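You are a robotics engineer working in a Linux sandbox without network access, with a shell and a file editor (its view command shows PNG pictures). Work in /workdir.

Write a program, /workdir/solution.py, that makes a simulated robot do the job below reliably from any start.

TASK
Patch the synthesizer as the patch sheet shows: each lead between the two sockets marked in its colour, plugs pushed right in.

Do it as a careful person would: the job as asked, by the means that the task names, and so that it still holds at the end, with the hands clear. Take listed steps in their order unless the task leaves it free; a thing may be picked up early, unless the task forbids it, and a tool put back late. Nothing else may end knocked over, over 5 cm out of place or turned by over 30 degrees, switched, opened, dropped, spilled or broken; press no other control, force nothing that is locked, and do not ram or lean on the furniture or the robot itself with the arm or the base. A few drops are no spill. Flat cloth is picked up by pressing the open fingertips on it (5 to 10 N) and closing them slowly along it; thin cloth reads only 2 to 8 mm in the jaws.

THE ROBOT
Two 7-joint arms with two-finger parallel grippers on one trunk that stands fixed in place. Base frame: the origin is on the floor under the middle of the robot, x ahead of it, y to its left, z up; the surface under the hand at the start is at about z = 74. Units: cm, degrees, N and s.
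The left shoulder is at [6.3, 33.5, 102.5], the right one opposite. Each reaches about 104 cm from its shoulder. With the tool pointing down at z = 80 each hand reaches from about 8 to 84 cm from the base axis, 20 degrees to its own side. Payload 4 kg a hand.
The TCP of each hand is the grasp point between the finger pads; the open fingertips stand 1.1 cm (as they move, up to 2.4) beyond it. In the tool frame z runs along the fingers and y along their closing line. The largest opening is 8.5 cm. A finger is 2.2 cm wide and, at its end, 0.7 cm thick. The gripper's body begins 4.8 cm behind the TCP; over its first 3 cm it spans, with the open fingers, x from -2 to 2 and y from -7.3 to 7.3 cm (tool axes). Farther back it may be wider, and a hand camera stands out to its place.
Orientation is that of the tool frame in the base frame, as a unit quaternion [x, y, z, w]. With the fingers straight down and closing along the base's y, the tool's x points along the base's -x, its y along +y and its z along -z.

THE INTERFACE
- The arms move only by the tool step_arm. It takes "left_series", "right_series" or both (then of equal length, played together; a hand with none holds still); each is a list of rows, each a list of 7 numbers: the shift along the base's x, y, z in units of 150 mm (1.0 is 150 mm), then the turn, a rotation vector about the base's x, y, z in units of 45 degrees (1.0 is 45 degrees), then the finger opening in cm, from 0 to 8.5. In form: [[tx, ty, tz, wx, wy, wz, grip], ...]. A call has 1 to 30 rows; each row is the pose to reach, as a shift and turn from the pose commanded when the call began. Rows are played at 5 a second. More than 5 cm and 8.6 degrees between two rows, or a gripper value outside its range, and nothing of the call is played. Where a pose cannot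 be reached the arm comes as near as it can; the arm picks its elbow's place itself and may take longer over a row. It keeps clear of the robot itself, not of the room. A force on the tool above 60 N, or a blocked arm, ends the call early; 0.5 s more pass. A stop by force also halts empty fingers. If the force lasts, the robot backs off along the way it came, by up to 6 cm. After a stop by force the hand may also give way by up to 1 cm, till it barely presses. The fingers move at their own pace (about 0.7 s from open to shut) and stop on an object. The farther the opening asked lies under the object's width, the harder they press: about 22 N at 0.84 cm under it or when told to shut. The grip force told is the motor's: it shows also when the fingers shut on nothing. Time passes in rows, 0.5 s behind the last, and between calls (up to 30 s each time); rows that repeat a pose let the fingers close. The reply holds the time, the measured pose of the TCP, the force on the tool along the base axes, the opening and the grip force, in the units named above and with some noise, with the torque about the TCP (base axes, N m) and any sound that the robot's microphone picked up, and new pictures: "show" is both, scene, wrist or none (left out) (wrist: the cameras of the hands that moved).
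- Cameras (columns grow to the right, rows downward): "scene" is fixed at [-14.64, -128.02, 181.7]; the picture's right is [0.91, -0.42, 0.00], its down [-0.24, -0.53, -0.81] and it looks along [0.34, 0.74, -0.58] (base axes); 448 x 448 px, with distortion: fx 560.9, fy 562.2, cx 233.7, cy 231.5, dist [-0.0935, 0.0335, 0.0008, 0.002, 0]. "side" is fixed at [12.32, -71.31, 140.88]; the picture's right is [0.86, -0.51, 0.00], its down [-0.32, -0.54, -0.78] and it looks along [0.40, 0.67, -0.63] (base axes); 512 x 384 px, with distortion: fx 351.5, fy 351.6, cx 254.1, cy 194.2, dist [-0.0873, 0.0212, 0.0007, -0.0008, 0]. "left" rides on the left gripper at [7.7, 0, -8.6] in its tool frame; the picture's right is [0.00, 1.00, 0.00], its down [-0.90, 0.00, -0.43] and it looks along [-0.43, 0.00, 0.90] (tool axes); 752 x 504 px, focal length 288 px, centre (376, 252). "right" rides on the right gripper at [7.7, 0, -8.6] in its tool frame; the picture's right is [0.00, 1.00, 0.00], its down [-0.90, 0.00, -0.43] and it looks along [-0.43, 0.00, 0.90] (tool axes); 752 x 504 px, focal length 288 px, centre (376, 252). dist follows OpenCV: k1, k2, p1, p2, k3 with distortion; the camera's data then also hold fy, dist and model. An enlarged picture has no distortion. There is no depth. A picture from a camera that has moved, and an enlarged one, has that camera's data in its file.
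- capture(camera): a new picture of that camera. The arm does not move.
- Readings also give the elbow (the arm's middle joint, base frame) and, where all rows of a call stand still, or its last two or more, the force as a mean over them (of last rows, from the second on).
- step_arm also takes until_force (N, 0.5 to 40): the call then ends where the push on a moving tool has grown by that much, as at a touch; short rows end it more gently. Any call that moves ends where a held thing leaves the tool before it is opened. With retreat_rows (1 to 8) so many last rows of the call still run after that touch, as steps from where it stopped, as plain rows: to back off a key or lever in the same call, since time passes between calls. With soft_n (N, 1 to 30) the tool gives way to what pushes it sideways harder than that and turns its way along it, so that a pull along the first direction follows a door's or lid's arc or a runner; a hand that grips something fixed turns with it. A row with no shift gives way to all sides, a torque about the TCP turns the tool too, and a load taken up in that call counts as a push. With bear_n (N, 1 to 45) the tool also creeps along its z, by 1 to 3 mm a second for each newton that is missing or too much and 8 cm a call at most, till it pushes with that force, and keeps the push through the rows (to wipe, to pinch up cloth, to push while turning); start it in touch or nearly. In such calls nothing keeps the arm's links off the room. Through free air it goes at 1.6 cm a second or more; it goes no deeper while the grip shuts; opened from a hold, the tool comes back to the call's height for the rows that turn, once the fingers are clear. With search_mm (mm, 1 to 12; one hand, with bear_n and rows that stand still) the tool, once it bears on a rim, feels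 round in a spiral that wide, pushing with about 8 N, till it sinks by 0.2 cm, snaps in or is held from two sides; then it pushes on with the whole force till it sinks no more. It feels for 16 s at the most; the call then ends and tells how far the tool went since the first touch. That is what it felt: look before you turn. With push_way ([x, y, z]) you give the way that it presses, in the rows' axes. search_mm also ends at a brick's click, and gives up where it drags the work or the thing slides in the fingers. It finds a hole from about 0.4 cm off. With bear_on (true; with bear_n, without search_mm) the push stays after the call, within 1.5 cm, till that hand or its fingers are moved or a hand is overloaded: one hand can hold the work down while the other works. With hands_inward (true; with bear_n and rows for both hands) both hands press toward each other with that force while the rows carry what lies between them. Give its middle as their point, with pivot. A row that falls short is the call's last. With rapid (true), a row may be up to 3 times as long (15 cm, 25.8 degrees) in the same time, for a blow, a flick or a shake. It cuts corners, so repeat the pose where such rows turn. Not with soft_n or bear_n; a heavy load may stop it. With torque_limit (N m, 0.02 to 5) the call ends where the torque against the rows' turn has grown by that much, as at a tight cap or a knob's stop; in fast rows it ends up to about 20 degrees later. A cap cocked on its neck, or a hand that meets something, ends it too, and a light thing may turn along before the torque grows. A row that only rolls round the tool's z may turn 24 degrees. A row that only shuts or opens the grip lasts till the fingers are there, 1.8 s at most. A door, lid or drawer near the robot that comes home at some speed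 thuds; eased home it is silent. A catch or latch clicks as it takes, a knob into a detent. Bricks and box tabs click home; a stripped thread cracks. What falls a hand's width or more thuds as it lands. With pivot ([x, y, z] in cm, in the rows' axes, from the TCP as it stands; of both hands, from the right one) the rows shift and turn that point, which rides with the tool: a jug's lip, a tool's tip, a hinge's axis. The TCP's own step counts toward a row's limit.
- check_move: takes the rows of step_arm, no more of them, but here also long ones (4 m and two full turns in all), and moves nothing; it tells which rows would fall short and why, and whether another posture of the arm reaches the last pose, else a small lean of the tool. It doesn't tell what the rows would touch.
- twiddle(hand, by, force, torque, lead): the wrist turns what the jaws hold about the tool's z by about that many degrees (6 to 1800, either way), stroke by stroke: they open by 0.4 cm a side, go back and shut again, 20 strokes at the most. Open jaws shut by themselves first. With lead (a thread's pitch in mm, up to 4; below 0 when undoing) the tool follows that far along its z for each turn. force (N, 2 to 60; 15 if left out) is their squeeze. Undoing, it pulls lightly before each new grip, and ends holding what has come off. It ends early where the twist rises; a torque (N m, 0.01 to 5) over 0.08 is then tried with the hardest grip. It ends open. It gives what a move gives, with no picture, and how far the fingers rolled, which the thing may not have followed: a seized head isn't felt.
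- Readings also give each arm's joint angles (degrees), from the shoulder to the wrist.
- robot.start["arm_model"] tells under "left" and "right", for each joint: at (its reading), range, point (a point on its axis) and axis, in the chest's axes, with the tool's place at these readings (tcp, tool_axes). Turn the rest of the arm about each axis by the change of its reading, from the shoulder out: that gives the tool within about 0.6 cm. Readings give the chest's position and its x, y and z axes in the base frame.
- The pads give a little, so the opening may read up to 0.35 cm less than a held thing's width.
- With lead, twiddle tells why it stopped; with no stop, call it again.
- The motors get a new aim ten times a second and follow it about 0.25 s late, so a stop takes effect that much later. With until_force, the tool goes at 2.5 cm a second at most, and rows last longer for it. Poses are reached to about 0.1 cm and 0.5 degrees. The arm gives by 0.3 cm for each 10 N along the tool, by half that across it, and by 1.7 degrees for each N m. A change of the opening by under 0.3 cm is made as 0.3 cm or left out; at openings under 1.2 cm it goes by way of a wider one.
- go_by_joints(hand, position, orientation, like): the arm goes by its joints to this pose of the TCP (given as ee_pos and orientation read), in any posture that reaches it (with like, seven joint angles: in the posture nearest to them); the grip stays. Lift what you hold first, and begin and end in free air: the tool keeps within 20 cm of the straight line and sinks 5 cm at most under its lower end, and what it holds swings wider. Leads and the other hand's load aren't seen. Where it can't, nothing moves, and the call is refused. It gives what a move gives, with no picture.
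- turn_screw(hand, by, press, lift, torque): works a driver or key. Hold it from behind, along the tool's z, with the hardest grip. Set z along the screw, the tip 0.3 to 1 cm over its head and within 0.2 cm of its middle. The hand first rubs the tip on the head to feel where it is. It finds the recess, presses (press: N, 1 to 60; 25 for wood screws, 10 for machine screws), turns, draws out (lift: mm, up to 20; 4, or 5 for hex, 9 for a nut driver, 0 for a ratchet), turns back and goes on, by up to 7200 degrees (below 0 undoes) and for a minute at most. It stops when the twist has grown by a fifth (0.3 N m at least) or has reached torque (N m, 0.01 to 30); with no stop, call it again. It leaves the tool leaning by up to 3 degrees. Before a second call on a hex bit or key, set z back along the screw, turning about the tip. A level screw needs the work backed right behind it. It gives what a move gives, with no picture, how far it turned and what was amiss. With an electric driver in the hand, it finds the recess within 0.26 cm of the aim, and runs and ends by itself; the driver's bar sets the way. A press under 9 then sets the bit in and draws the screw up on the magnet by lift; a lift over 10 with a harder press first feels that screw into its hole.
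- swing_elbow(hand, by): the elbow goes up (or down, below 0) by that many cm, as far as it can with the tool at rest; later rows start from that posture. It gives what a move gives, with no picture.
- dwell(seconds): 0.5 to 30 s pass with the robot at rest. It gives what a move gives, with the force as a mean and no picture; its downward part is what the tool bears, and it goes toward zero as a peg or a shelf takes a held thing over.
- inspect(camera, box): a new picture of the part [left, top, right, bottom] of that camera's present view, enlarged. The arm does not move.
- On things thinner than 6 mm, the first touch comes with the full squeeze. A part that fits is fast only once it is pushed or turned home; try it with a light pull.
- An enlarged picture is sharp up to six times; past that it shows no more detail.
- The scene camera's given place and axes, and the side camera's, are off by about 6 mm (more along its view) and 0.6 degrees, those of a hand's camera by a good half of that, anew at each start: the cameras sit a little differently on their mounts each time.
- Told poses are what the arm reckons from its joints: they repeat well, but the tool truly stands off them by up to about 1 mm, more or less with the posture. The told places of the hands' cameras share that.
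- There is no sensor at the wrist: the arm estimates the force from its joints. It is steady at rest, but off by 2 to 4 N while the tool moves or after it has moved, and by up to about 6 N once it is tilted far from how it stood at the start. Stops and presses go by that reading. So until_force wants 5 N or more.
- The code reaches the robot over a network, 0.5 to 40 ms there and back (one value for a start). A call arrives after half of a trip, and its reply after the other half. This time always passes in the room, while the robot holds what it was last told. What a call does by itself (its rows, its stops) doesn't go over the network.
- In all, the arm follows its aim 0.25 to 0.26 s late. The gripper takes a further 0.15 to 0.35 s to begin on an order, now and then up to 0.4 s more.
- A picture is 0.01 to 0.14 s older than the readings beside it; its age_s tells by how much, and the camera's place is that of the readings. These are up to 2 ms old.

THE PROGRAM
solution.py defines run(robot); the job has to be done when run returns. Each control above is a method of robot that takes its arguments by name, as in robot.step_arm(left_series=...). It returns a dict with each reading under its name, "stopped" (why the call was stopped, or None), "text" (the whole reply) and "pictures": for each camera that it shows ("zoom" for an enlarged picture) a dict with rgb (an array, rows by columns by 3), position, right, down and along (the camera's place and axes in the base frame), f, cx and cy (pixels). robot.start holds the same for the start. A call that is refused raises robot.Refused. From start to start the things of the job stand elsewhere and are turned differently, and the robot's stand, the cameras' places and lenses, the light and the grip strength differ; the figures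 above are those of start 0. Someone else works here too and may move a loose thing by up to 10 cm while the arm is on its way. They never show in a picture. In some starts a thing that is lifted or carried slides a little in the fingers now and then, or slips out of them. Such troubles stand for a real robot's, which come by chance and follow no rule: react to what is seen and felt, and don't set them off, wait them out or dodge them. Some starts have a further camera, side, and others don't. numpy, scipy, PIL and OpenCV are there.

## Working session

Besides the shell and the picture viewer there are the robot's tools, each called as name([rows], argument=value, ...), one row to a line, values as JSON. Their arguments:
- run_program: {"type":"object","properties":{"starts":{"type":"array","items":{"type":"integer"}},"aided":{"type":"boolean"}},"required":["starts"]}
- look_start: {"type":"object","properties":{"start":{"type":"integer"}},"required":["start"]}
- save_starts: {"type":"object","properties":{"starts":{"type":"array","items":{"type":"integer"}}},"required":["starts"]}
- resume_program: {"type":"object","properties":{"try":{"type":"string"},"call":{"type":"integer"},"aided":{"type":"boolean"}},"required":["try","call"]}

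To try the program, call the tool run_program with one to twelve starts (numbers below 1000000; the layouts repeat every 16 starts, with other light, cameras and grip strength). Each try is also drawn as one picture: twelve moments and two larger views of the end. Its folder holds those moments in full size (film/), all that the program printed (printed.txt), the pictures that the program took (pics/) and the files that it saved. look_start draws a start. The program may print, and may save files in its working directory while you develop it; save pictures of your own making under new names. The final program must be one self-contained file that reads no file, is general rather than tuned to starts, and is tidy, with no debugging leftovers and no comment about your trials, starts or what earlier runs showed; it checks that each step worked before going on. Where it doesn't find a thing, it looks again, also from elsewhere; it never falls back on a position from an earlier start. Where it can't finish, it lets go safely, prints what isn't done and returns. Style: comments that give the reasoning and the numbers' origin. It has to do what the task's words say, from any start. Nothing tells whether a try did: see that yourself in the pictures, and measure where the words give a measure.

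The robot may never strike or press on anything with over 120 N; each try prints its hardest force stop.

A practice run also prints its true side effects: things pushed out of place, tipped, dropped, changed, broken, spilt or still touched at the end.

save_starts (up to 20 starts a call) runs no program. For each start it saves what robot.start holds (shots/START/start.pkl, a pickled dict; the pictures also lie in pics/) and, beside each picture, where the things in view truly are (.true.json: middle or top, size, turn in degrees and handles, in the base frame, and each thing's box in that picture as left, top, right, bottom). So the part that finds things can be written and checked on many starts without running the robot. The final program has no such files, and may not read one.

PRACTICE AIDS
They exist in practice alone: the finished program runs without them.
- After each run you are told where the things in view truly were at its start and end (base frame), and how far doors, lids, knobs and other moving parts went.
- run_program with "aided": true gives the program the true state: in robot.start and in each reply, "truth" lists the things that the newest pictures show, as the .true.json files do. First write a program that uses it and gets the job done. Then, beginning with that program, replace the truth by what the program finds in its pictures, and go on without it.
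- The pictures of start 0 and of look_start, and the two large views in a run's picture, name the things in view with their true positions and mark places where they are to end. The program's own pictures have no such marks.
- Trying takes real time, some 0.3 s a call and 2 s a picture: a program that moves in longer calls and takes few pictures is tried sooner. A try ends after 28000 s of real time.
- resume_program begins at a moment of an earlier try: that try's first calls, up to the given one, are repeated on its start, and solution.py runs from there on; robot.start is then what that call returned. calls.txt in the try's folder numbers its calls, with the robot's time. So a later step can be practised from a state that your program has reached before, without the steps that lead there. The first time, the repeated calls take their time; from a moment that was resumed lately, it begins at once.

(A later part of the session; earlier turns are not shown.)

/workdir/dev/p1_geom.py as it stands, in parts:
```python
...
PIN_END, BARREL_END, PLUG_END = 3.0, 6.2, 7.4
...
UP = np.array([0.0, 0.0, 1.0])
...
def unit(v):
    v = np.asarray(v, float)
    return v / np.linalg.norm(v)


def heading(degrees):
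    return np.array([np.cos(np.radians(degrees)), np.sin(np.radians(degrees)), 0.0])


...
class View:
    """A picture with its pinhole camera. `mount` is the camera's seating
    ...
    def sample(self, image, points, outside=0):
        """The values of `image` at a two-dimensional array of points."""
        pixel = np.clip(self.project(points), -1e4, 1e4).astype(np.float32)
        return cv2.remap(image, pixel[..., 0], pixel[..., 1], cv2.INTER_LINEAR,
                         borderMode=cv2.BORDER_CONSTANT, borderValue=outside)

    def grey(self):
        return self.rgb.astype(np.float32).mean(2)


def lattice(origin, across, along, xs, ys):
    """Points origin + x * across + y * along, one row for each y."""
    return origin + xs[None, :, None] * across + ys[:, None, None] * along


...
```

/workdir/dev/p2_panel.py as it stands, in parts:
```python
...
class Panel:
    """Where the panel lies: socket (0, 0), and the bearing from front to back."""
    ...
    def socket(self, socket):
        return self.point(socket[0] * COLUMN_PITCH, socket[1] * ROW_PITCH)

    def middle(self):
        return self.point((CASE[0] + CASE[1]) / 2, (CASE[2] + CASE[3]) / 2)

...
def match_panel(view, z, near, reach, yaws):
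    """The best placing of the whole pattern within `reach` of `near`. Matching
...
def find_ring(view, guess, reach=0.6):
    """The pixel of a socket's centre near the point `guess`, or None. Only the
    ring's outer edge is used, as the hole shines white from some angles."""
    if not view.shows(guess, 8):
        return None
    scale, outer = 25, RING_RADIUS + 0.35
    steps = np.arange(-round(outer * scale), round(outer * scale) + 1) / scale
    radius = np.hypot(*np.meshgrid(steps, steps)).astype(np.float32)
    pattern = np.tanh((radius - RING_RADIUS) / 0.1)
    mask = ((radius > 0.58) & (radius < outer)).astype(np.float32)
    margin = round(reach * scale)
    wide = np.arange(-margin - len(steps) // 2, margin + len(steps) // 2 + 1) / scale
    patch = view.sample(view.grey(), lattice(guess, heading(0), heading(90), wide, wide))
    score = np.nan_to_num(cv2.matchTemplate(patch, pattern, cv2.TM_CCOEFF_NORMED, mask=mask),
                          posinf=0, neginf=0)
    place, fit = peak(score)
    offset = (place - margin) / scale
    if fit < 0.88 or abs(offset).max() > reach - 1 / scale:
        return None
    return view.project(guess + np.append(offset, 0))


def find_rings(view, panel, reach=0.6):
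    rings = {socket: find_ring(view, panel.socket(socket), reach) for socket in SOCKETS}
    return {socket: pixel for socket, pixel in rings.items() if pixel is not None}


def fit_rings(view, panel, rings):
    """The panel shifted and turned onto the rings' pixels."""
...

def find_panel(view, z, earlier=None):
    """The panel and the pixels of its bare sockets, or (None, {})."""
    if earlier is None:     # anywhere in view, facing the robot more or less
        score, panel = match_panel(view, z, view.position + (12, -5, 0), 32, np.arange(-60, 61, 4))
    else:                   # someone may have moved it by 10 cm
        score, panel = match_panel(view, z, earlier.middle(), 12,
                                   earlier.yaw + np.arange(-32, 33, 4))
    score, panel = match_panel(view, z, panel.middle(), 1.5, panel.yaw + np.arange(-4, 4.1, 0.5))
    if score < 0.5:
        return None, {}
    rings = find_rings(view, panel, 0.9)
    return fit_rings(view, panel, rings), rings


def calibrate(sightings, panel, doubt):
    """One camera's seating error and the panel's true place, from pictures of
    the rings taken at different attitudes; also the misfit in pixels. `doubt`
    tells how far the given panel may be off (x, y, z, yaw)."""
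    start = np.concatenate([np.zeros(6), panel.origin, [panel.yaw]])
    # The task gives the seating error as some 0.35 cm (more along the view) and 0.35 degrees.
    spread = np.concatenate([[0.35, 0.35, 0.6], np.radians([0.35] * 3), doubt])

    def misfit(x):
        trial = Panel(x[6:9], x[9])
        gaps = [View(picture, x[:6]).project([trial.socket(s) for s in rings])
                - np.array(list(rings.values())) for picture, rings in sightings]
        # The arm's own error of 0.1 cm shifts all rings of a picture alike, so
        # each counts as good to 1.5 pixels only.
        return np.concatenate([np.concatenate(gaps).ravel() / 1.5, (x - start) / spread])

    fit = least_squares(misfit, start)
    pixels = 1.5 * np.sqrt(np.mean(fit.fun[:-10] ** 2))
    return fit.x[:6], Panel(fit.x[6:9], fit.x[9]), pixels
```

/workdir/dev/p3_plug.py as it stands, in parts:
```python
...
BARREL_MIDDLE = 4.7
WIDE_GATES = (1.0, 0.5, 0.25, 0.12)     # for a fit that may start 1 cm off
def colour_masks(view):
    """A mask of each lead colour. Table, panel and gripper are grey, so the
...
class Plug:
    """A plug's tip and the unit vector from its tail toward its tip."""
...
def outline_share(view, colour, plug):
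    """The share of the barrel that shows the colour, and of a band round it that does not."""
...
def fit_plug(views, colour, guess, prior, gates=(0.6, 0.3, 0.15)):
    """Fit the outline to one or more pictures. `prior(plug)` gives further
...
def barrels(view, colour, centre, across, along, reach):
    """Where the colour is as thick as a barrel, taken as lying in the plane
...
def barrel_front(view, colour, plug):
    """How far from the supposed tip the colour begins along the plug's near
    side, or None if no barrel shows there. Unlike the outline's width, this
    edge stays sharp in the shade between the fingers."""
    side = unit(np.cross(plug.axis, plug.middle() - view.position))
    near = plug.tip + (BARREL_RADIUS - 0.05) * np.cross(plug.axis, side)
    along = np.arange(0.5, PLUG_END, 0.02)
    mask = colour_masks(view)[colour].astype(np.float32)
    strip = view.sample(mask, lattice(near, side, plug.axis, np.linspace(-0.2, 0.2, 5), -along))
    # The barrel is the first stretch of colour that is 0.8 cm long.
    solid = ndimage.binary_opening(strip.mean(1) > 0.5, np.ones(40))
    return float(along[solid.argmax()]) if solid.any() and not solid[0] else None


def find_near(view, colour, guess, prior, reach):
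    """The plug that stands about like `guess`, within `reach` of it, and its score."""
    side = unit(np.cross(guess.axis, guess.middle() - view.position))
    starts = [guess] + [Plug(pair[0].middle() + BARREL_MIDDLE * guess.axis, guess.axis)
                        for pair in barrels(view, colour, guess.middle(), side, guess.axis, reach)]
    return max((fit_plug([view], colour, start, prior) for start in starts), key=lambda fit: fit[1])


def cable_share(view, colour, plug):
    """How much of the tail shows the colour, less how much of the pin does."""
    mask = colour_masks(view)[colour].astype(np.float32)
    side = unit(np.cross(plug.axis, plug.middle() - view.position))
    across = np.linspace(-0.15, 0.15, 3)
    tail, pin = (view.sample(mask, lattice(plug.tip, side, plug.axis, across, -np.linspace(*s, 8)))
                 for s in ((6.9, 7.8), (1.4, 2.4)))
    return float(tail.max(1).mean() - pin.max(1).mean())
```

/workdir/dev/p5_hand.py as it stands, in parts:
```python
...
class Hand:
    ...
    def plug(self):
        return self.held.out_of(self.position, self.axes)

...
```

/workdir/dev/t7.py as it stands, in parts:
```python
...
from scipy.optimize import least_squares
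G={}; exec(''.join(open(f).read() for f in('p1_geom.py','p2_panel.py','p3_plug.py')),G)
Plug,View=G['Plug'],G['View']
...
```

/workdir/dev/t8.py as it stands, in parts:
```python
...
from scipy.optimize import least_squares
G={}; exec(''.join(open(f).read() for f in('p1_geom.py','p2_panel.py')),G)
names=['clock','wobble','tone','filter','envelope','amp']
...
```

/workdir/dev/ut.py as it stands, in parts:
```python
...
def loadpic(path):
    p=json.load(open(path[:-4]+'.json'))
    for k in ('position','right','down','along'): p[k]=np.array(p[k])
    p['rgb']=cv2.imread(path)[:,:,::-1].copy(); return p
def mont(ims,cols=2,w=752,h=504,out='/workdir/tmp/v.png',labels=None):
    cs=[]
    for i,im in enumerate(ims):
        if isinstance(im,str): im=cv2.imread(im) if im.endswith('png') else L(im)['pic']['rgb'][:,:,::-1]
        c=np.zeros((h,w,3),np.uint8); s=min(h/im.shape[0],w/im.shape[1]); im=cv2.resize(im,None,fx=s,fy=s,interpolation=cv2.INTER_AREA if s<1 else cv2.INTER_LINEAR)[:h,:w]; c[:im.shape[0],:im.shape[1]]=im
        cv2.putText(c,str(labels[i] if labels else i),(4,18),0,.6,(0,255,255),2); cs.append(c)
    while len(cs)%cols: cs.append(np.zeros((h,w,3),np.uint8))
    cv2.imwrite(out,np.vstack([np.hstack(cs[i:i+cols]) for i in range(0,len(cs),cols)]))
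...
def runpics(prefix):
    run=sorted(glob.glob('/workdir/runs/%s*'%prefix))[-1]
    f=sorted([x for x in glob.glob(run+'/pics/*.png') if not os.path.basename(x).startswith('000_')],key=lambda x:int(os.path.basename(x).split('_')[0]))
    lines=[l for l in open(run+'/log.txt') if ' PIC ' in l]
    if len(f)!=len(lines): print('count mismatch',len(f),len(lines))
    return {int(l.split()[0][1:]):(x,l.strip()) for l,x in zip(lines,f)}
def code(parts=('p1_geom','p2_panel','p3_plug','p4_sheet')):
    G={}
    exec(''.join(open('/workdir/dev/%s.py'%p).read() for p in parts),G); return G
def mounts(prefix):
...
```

View /workdir/tmp/v.png

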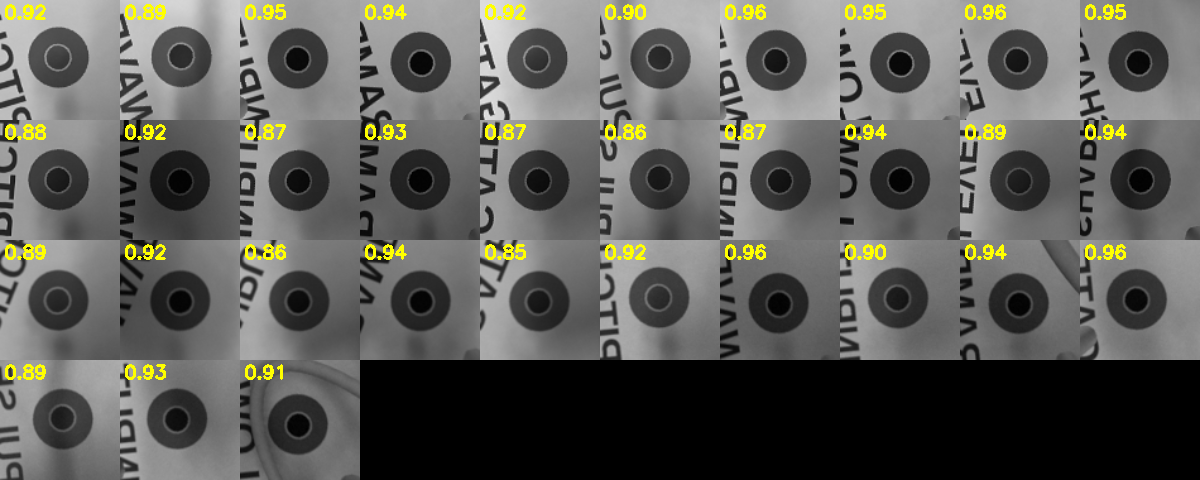

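```bash
cd /workdir/dev; cat > t_aim.py <<'EOF'
import re,sys,glob,numpy as np
np.set_printoptions(precision=2,suppress=True)
for pre in sys.argv[1:]:
  for run in sorted(glob.glob('/workdir/runs/%s*'%pre)):
    yaw=0;step='';out=[]
    for l in open(run+'/log.txt'):
        if l.startswith('STEP'): step=l.split()[2][5:8]
        m=re.search(r' y=(-?\d+) l=',l)
        if m and ' l ' in l[:30]: yaw=np.radians(float(m.group(1)))
        R=np.array([[np.cos(yaw),np.sin(yaw)],[-np.sin(yaw),np.cos(yaw)]])
        if l.startswith('  ring '): ring='None' not in l
        if l.startswith('  touch ['): t=np.array([float(x) for x in re.findall(r'\[([^\]]*)\]',l)[0].split()])
        if l.startswith('  depth') and float(l.split()[1])>.6: out.append(f'{step}{"" if ring else "*"} ok t{t[2]:.2f}')
        if l.startswith('  searched'):
            e=np.array([float(x) for x in re.findall(r'\[([^\]]*)\]',l)[0].split()]); out.append(f'{step}{"" if ring else "*"} {R@e[:2]} t{t[2]:.2f}')
    print(run[-12:],' | '.join(out))
EOF
python3 t_aim.py 012 013_start1 013_start3 013_start6; grep -A1 "  handing" /workdir/runs/013_start6/log.txt | grep handing | sed -n 5,10p
```

```text
s/012_start0 fir [ 0.13 -0.01] t-0.20 | sec ok t-0.02 | fir [ 0.12 -0.06] t-0.15 | sec ok t-0.06 | fir ok t-0.11 | sec ok t-0.17 | fir [0.06 0.04] t-0.14 | sec ok t-0.08 | fir ok t-0.19 | sec ok t-0.03
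s/013_start1 fir ok t0.10 | sec ok t-0.07 | fir* [ 0.05 -0.06] t-0.05 | sec ok t-0.02 | fir* [ 0.18 -0.02] t0.05 | sec* [ 0.13 -0.12] t-0.15 | fir* [ 0.13 -0.05] t0.01 | sec ok t-0.05 | fir [0.11 0.02] t-0.06 | sec [0.1  0.08] t-0.10
s/013_start3 fir ok t-0.20 | sec ok t-0.05 | fir* [0.19 0.05] t-0.19 | sec [ 0.1  -0.02] t0.01 | fir* ok t-0.20
s/013_start6 fir ok t-0.16 | sec ok t-0.03 | fir ok t-0.10 | sec ok t-0.01 | fir ok t-0.19 | sec [0.1  0.03] t-0.10 | fir ok t-0.33 | sec ok t0.00
  handing [-0.07 -0.35  0.11] 4.340091559158228 0.6072072072072072
  handing [-0.13 -1.09  3.13] 43.43413961481036 0.24800923323527174
  handing [-0.56  1.3  -0.6 ] 27.880909149145012 0.21917612265486738
  handing [-0.07 -0.5   3.75] 42.97696057794955 0.21719210377189513
  handing [-0.03 -0.32 -0.02] 4.370568866774666 0.8135283363802559
  handing [-0.06  0.05 -0.08] 1.6526754099241217 0.9498207885304659
```

```bash
cd /workdir/dev; cp p2_panel.py old_p2.py; cp p6_task.py old2_p6.py; python3 - <<'EOF'
s=open('p2_panel.py').read()
s=s.replace('''    patch = view.sample(view.grey(), lattice(guess, heading(0), heading(90), wide, wide))
    score = np.nan_to_num(cv2.matchTemplate(patch, pattern, cv2.TM_CCOEFF_NORMED, mask=mask),
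                          posinf=0, neginf=0)
''','''    patch = view.sample(view.grey(), lattice(guess, heading(0), heading(90), wide, wide))
    # Dividing by the bright surround takes out the hand's shadow.
    surround = cv2.morphologyEx(patch, cv2.MORPH_CLOSE, np.ones((len(steps) - 12,) * 2))
    patch = patch / (cv2.blur(surround, (scale, scale)) + 1)
    score = np.nan_to_num(cv2.matchTemplate(patch, pattern, cv2.TM_CCOEFF_NORMED, mask=mask),
                          posinf=0, neginf=0)
''').replace('if fit < 0.88 or','if fit < 0.85 or')
open('p2_panel.py','w').write(s)
EOF
cat > t_track.py <<'EOF'
from ut import *
import time
G=code(); G0=code(('p1_geom','old_p2'))
for run in ('012_start0','013_start1','013_start3','013_start6','013_start8'):
    P=runpics(run); m=mounts(run); panel=G['Panel'](m['origin'],m['yaw']); out=[]
    for k,(f,l) in list(P.items())[:130]:
        v=G['View'](loadpic(f),m['left'])
        if 'insert>look' in l: out.append('(%d/%d)'%(len(G['find_rings'](v,panel,.9)),len(G0['find_rings'](v,panel,.9))))
        if 'check_panel' not in l: continue
        t=time.time()
        s0,p0=G['match_panel'](v,panel.origin[2],panel.middle(),12,panel.yaw+np.arange(-32,33,4))
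        s1,p1=G['match_panel'](v,panel.origin[2],p0.middle(),1.5,p0.yaw+np.arange(-4,4.1,.5))
        r=G['find_rings'](v,p1,.9); p2=G['fit_rings'](v,p1,r)
        d=lambda p:max(np.linalg.norm(p.socket(s)-panel.socket(s)) for s in G['SOCKETS'])
        out.append('%d: s%.2f d%.2f n%d d%.2f'%(k,s1,d(p1),len(r),d(p2)))
    print(run,' '.join(out),time.time()-t)
EOF
python3 t_track.py
```

```text
012_start0 76: s0.86 d0.03 n11 d0.06 (7/7) 104: s0.66 d0.10 n6 d0.07 (2/2) 161: s0.83 d0.08 n9 d0.06 (5/5) 189: s0.74 d0.13 n7 d0.03 (2/2) 241: s0.80 d0.09 n6 d0.05 (4/4) 273: s0.70 d0.10 n6 d0.10 (1/1) 326: s0.77 d0.17 n4 d0.08 (3/3) 354: s0.57 d5.22 n3 d5.25 (1/1) 409: s0.76 d0.14 n4 d0.08 (1/1) 436: s0.62 d0.14 n0 d0.14 (1/1) 0.47858262062072754
013_start1 76: s0.84 d0.04 n12 d0.03 (5/4) 103: s0.77 d0.04 n9 d0.04 (3/3) 172: s0.81 d0.04 n10 d0.04 (4/3) 199: s0.65 d5.32 n6 d5.30 (1/1) 254: s0.79 d0.05 n8 d0.04 (4/3) 282: s0.67 d0.18 n4 d0.01 (3/2) 336: s0.76 d0.05 n4 d0.07 (3/1) 363: s0.52 d10.62 n3 d10.62 (1/1) 418: s0.76 d0.04 n4 d0.05 (1/1) 450: s0.41 d0.07 n1 d0.02 (1/1) 0.6077597141265869
013_start3 77: s0.82 d0.05 n11 d0.03 (7/7) 108: s0.80 d0.06 n10 d0.03 (3/3) 165: s0.79 d0.06 n9 d0.07 (4/3) 197: s0.61 d0.17 n7 d0.04 (2/2) 252: s0.75 d0.13 n7 d0.10 (3/2) 280: s0.68 d1.61 n5 d1.67 284: s0.71 d3.58 n6 d3.62 296: s0.73 d3.65 n7 d3.59 0.38530921936035156
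013_start6 76: s0.86 d0.06 n11 d0.02 (5/5) 107: s0.79 d0.10 n10 d0.02 (3/3) 164: s0.83 d0.08 n8 d0.06 (4/4) 195: s0.67 d5.27 n7 d5.29 (1/1) 254: s0.79 d0.10 n7 d0.03 (4/4) 281: s0.61 d0.24 n3 d0.08 (3/3) 338: s0.77 d0.10 n4 d0.03 (2/2) 369: s0.53 d10.53 n3 d10.58 (1/1) 0.5438804626464844
013_start8 76: s0.82 d0.11 n12 d0.08 (6/6) 107: s0.77 d0.07 n8 d0.04 (3/3) 165: s0.78 d1.15 n10 d1.17 (3/3) 179: s0.78 d1.15 n10 d1.18 (2/2) 220: s0.79 d1.16 n10 d1.20 (2/2) 234: s0.78 d1.14 n10 d1.17 (3/3) 266: s0.73 d1.17 n8 d1.19 285: s0.80 d1.15 n10 d1.17 (3/2) 320: s0.75 d1.13 n9 d1.14 339: s0.79 d1.12 n10 d1.15 (3/2) 374: s0.73 d1.16 n9 d1.19 393: s0.78 d1.13 n10 d1.17 (3/2) 461: s0.78 d1.14 n10 d1.16 (4/4) 475: s0.77 d1.09 n10 d1.11 (2/2) 516: s0.77 d1.14 n10 d1.16 (2/2) 530: s0.77 d1.13 n10 d1.15 (2/3) 1.1924140453338623
```

```bash
cd /workdir/dev; python3 - <<'EOF'
import re
s=open('p2_panel.py').read()
a=s.index('def find_panel('); b=s.index('def calibrate(')
s=s[:a]+'''def find_panel(view, z, near, reach, yaws, plugs):
    """The panel within `reach` of the Panel `near`, or None. `plugs` gives the
    colour in each filled socket. With one end hidden the print also matches a
    column off, so the placing that explains most sockets wins; in a tie, `near`."""
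    _, rough = match_panel(view, z, near.middle(), reach, near.yaw + yaws)
    _, rough = match_panel(view, z, rough.middle(), 1.5, rough.yaw + np.arange(-4, 4.1, 0.5))
    most, best = 2, None
    for panel in [near] + [Panel(rough.socket((k, 0)), rough.yaw) for k in (0, -1, 1, -2, 2)]:
        rings = {socket: pixel for socket, pixel in find_rings(view, panel).items()
                 if socket not in plugs}
        count = len(rings) + sum(stands_in(view, colour, panel.socket(socket))
                                 for socket, colour in plugs.items())
        if count > most:
            most, best = count, fit_rings(view, panel, rings)
    return best


'''+s[b:]
open('p2_panel.py','w').write(s)

s=open('p3_plug.py').read()
a=s.index('def find_near('); b=s.index('def cable_share(')
s=s[:a]+'''def find_hanging(views, colour, guess, reach):
    """The plug that hangs within `reach` of the point `guess`, from two views,
    and its score. A kink in the cable may hold it askew."""
    rays = [[unit(pair[0].middle() - view.position)
             for pair in barrels(view, colour, guess, unit(np.cross(UP, guess - view.position)),
                                 UP, reach)] for view in views]
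    axes = [-UP] + [unit(heading(way) - UP) for way in range(0, 360, 60)]
    best = (None, 0.0)
    for axis, (first, second) in itertools.product(axes, itertools.product(*rays)):
        baseline = views[1].position - views[0].position
        lengths = np.linalg.lstsq(np.column_stack([first, -second]), baseline, rcond=None)[0]
        middle = views[0].position + lengths[0] * first
        miss = np.linalg.norm(views[1].position + lengths[1] * second - middle)
        if miss < 1.5 and np.linalg.norm(middle - guess) < reach and best[1] < 0.7:
            fit = fit_plug(views, colour, Plug(middle + BARREL_MIDDLE * axis, axis),
                           lambda plug: plug.axis[:2], gates=WIDE_GATES)
            best = max(best, fit, key=lambda fit: fit[1])
    return best


def seated(hole):
    """A plug that is right in."""
    return Plug(hole - PIN_END * UP, -UP)


def stands_in(view, colour, hole):
    return outline_share(view, colour, seated(hole))[0] > 0.55


'''+s[b:]
s=s.replace('''    solid = ndimage.binary_opening(strip.mean(1) > 0.5, np.ones(40))
    return float(along[solid.argmax()]) if solid.any() and not solid[0] else None''','''    solid = ndimage.binary_opening(strip.mean(1) > 0.5, np.ones(40))
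    # Seen from behind, the barrel's bevel puts the edge 0.08 cm farther back.
    return float(along[solid.argmax()]) - 0.08 if solid.any() and not solid[0] else None''')
open('p3_plug.py','w').write(s)
EOF
cat > t_track.py <<'EOF'
from ut import *
import time
G=code()
PATCH=dict(yellow=[(2,1),(1,0)],green=[(3,1),(2,0)],red=[(4,1),(0,0)],blue=[(5,1),(3,0)],purple=[(5,0),(4,0)])
seq=[(s,c) for c in PATCH for s in PATCH[c]]
for run in ('012_start0','013_start1','013_start3','013_start6','013_start8'):
    P=runpics(run); m=mounts(run); panel=G['Panel'](m['origin'],m['yaw']); out=[]; n=0
    for k,(f,l) in list(P.items()):
        if 'check_panel' not in l: continue
        v=G['View'](loadpic(f),m['left'])
        plugs=dict(seq[:min(n,{'013_start3':5,'013_start8':2}.get(run,10))]); n+=1
        if n>10: break
        d=lambda p:-1 if p is None else max(np.linalg.norm(p.socket(s)-panel.socket(s)) for s in G['SOCKETS'])
        o=[]
        for sh,dy in (((0,0,0),0),(5.3*panel.right,0),(-5.3*panel.right,0),((4,-7,0),12),((-.5,.5,0),0)):
            t=time.time()
            p=G['find_panel'](v,panel.origin[2],G['Panel'](panel.origin+sh,panel.yaw+dy),12,np.arange(-32,33,4),plugs); o.append('%.1f'%d(p))
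        out.append('%d:%s'%(k,'/'.join(o)))
    print(run,' '.join(out),'%.1f'%(time.time()-t))
for run,ks in (('013_start3',[(307,309),(318,320)]),('013_start1',[(153,155),(164,166)]),('013_start8',[(212,214),(157,159)])):
    P=runpics(run); m=mounts(run)
    for pair in ks:
        vs=[G['View'](loadpic(P[k][0]),m['right']) for k in pair]
        guess=(vs[0].position+vs[1].position)/2+[0,19.6,7.7+2.7]; t=time.time()
        p,s=G['find_hanging'](vs,'red' if run[-1]=='3' else 'green',guess,9)
        print(run,pair,s,p and (p.tip,p.axis),'%.1f'%(time.time()-t))
EOF
python3 t_track.py
```

```text
012_start0 76:0.1/0.1/0.1/0.1/0.1 104:0.1/0.1/0.1/0.1/0.1 161:0.1/0.1/0.1/0.1/0.1 189:0.0/0.0/0.0/0.0/0.0 241:0.1/0.1/0.1/0.1/0.1 273:0.1/0.1/0.1/0.1/0.1 326:0.1/0.1/0.1/0.1/0.1 354:0.1/0.1/0.1/0.1/0.1 409:0.1/0.1/0.1/0.1/0.1 436:0.0/0.1/0.1/0.1/0.1 0.8
013_start1 76:0.0/0.0/0.0/0.0/0.0 103:0.0/0.0/0.0/0.0/0.0 172:0.0/0.0/0.0/0.0/0.0 199:0.0/0.0/0.0/0.0/0.0 254:0.0/0.0/0.0/0.0/0.0 282:0.0/0.0/0.0/0.0/0.0 336:0.1/0.1/0.1/0.1/0.1 363:0.0/0.0/0.0/0.0/0.0 418:0.1/0.1/0.1/0.1/0.1 450:0.0/0.0/0.0/0.0/0.0 0.7
013_start3 77:0.0/0.0/0.0/0.0/0.0 108:0.0/0.0/0.0/0.0/0.0 165:0.1/0.1/0.1/0.1/0.1 197:0.0/0.0/0.0/0.0/0.0 252:0.1/0.1/0.1/0.1/0.1 280:1.7/1.7/1.7/1.7/1.7 284:3.6/3.6/3.6/3.6/3.6 296:3.6/3.6/3.6/3.6/3.6 0.8
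013_start6 76:0.0/0.0/0.0/0.0/0.0 107:0.0/0.0/0.0/0.0/0.0 164:0.1/0.1/0.1/0.1/0.1 195:0.0/0.0/0.0/0.0/0.0 254:0.0/0.0/0.0/0.0/0.0 281:0.1/0.1/0.1/0.1/0.1 338:0.0/0.0/0.0/0.0/0.0 369:0.1/0.1/0.1/0.1/0.1 0.7
013_start8 76:0.1/0.1/0.1/0.1/0.1 107:0.0/0.0/5.3/0.0/0.0 165:1.2/1.2/1.2/1.2/1.2 179:1.2/1.2/1.2/1.2/1.2 220:1.2/1.2/1.2/1.2/1.2 234:1.2/1.2/1.2/1.2/1.2 266:1.2/1.2/1.2/1.2/1.2 285:1.2/1.2/1.2/1.2/1.2 320:1.1/1.1/1.1/1.1/1.1 339:1.2/1.2/1.2/1.2/1.2 1.1
013_start3 (307, 309) 0.0 None 0.2
013_start3 (318, 320) 0.0 None 0.2
013_start1 (153, 155) 0.8795620437956204 (array([39.29, -1.21, 84.19]), array([ 0.04, -0.01, -1.  ])) 0.5
013_start1 (164, 166) 0.8772563176895307 (array([39.34, -1.17, 84.17]), array([ 0.04,  0.  , -1.  ])) 0.5
013_start8 (212, 214) 0.7904381136740407 (array([38.57, -1.67, 86.29]), array([-0.01,  0.41, -0.91])) 0.4
013_start8 (157, 159) 0.9225806451612903 (array([38.48, -2.95, 84.39]), array([-0.01, -0.04, -1.  ])) 0.5
```

```bash
cd /workdir/dev; cat > t9.py <<'EOF'
from ut import *
G=code(); globals().update({k:v for k,v in G.items() if k[0]!='_'})
run='013_start3'; P=runpics(run); m=mounts(run); ims=[]
for pair in [(307,309),(318,320)]:
    vs=[View(loadpic(P[k][0]),m['right']) for k in pair]
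    guess=(vs[0].position+vs[1].position)/2+[0,19.6,7.7+2.7]
    for v in vs:
        print(guess,[p[0].middle() for p in barrels(v,'red',guess,unit(np.cross(UP,guess-v.position)),UP,9)])
        im=v.rgb[:,:,::-1].copy(); mk=colour_masks(v)['red']; im[cv2.morphologyEx(mk,cv2.MORPH_GRADIENT,np.ones((2,2)))>0]=(0,255,0); ims.append(im[100:400,150:500])
mont(ims,4,320,275)
EOF
python3 t9.py
```

```text
[38.39  1.77 89.4 ] []
[38.39  1.77 89.4 ] []
[38.4   1.97 89.34] [array([40.28,  1.58, 88.44])]
[38.4   1.97 89.34] []
```

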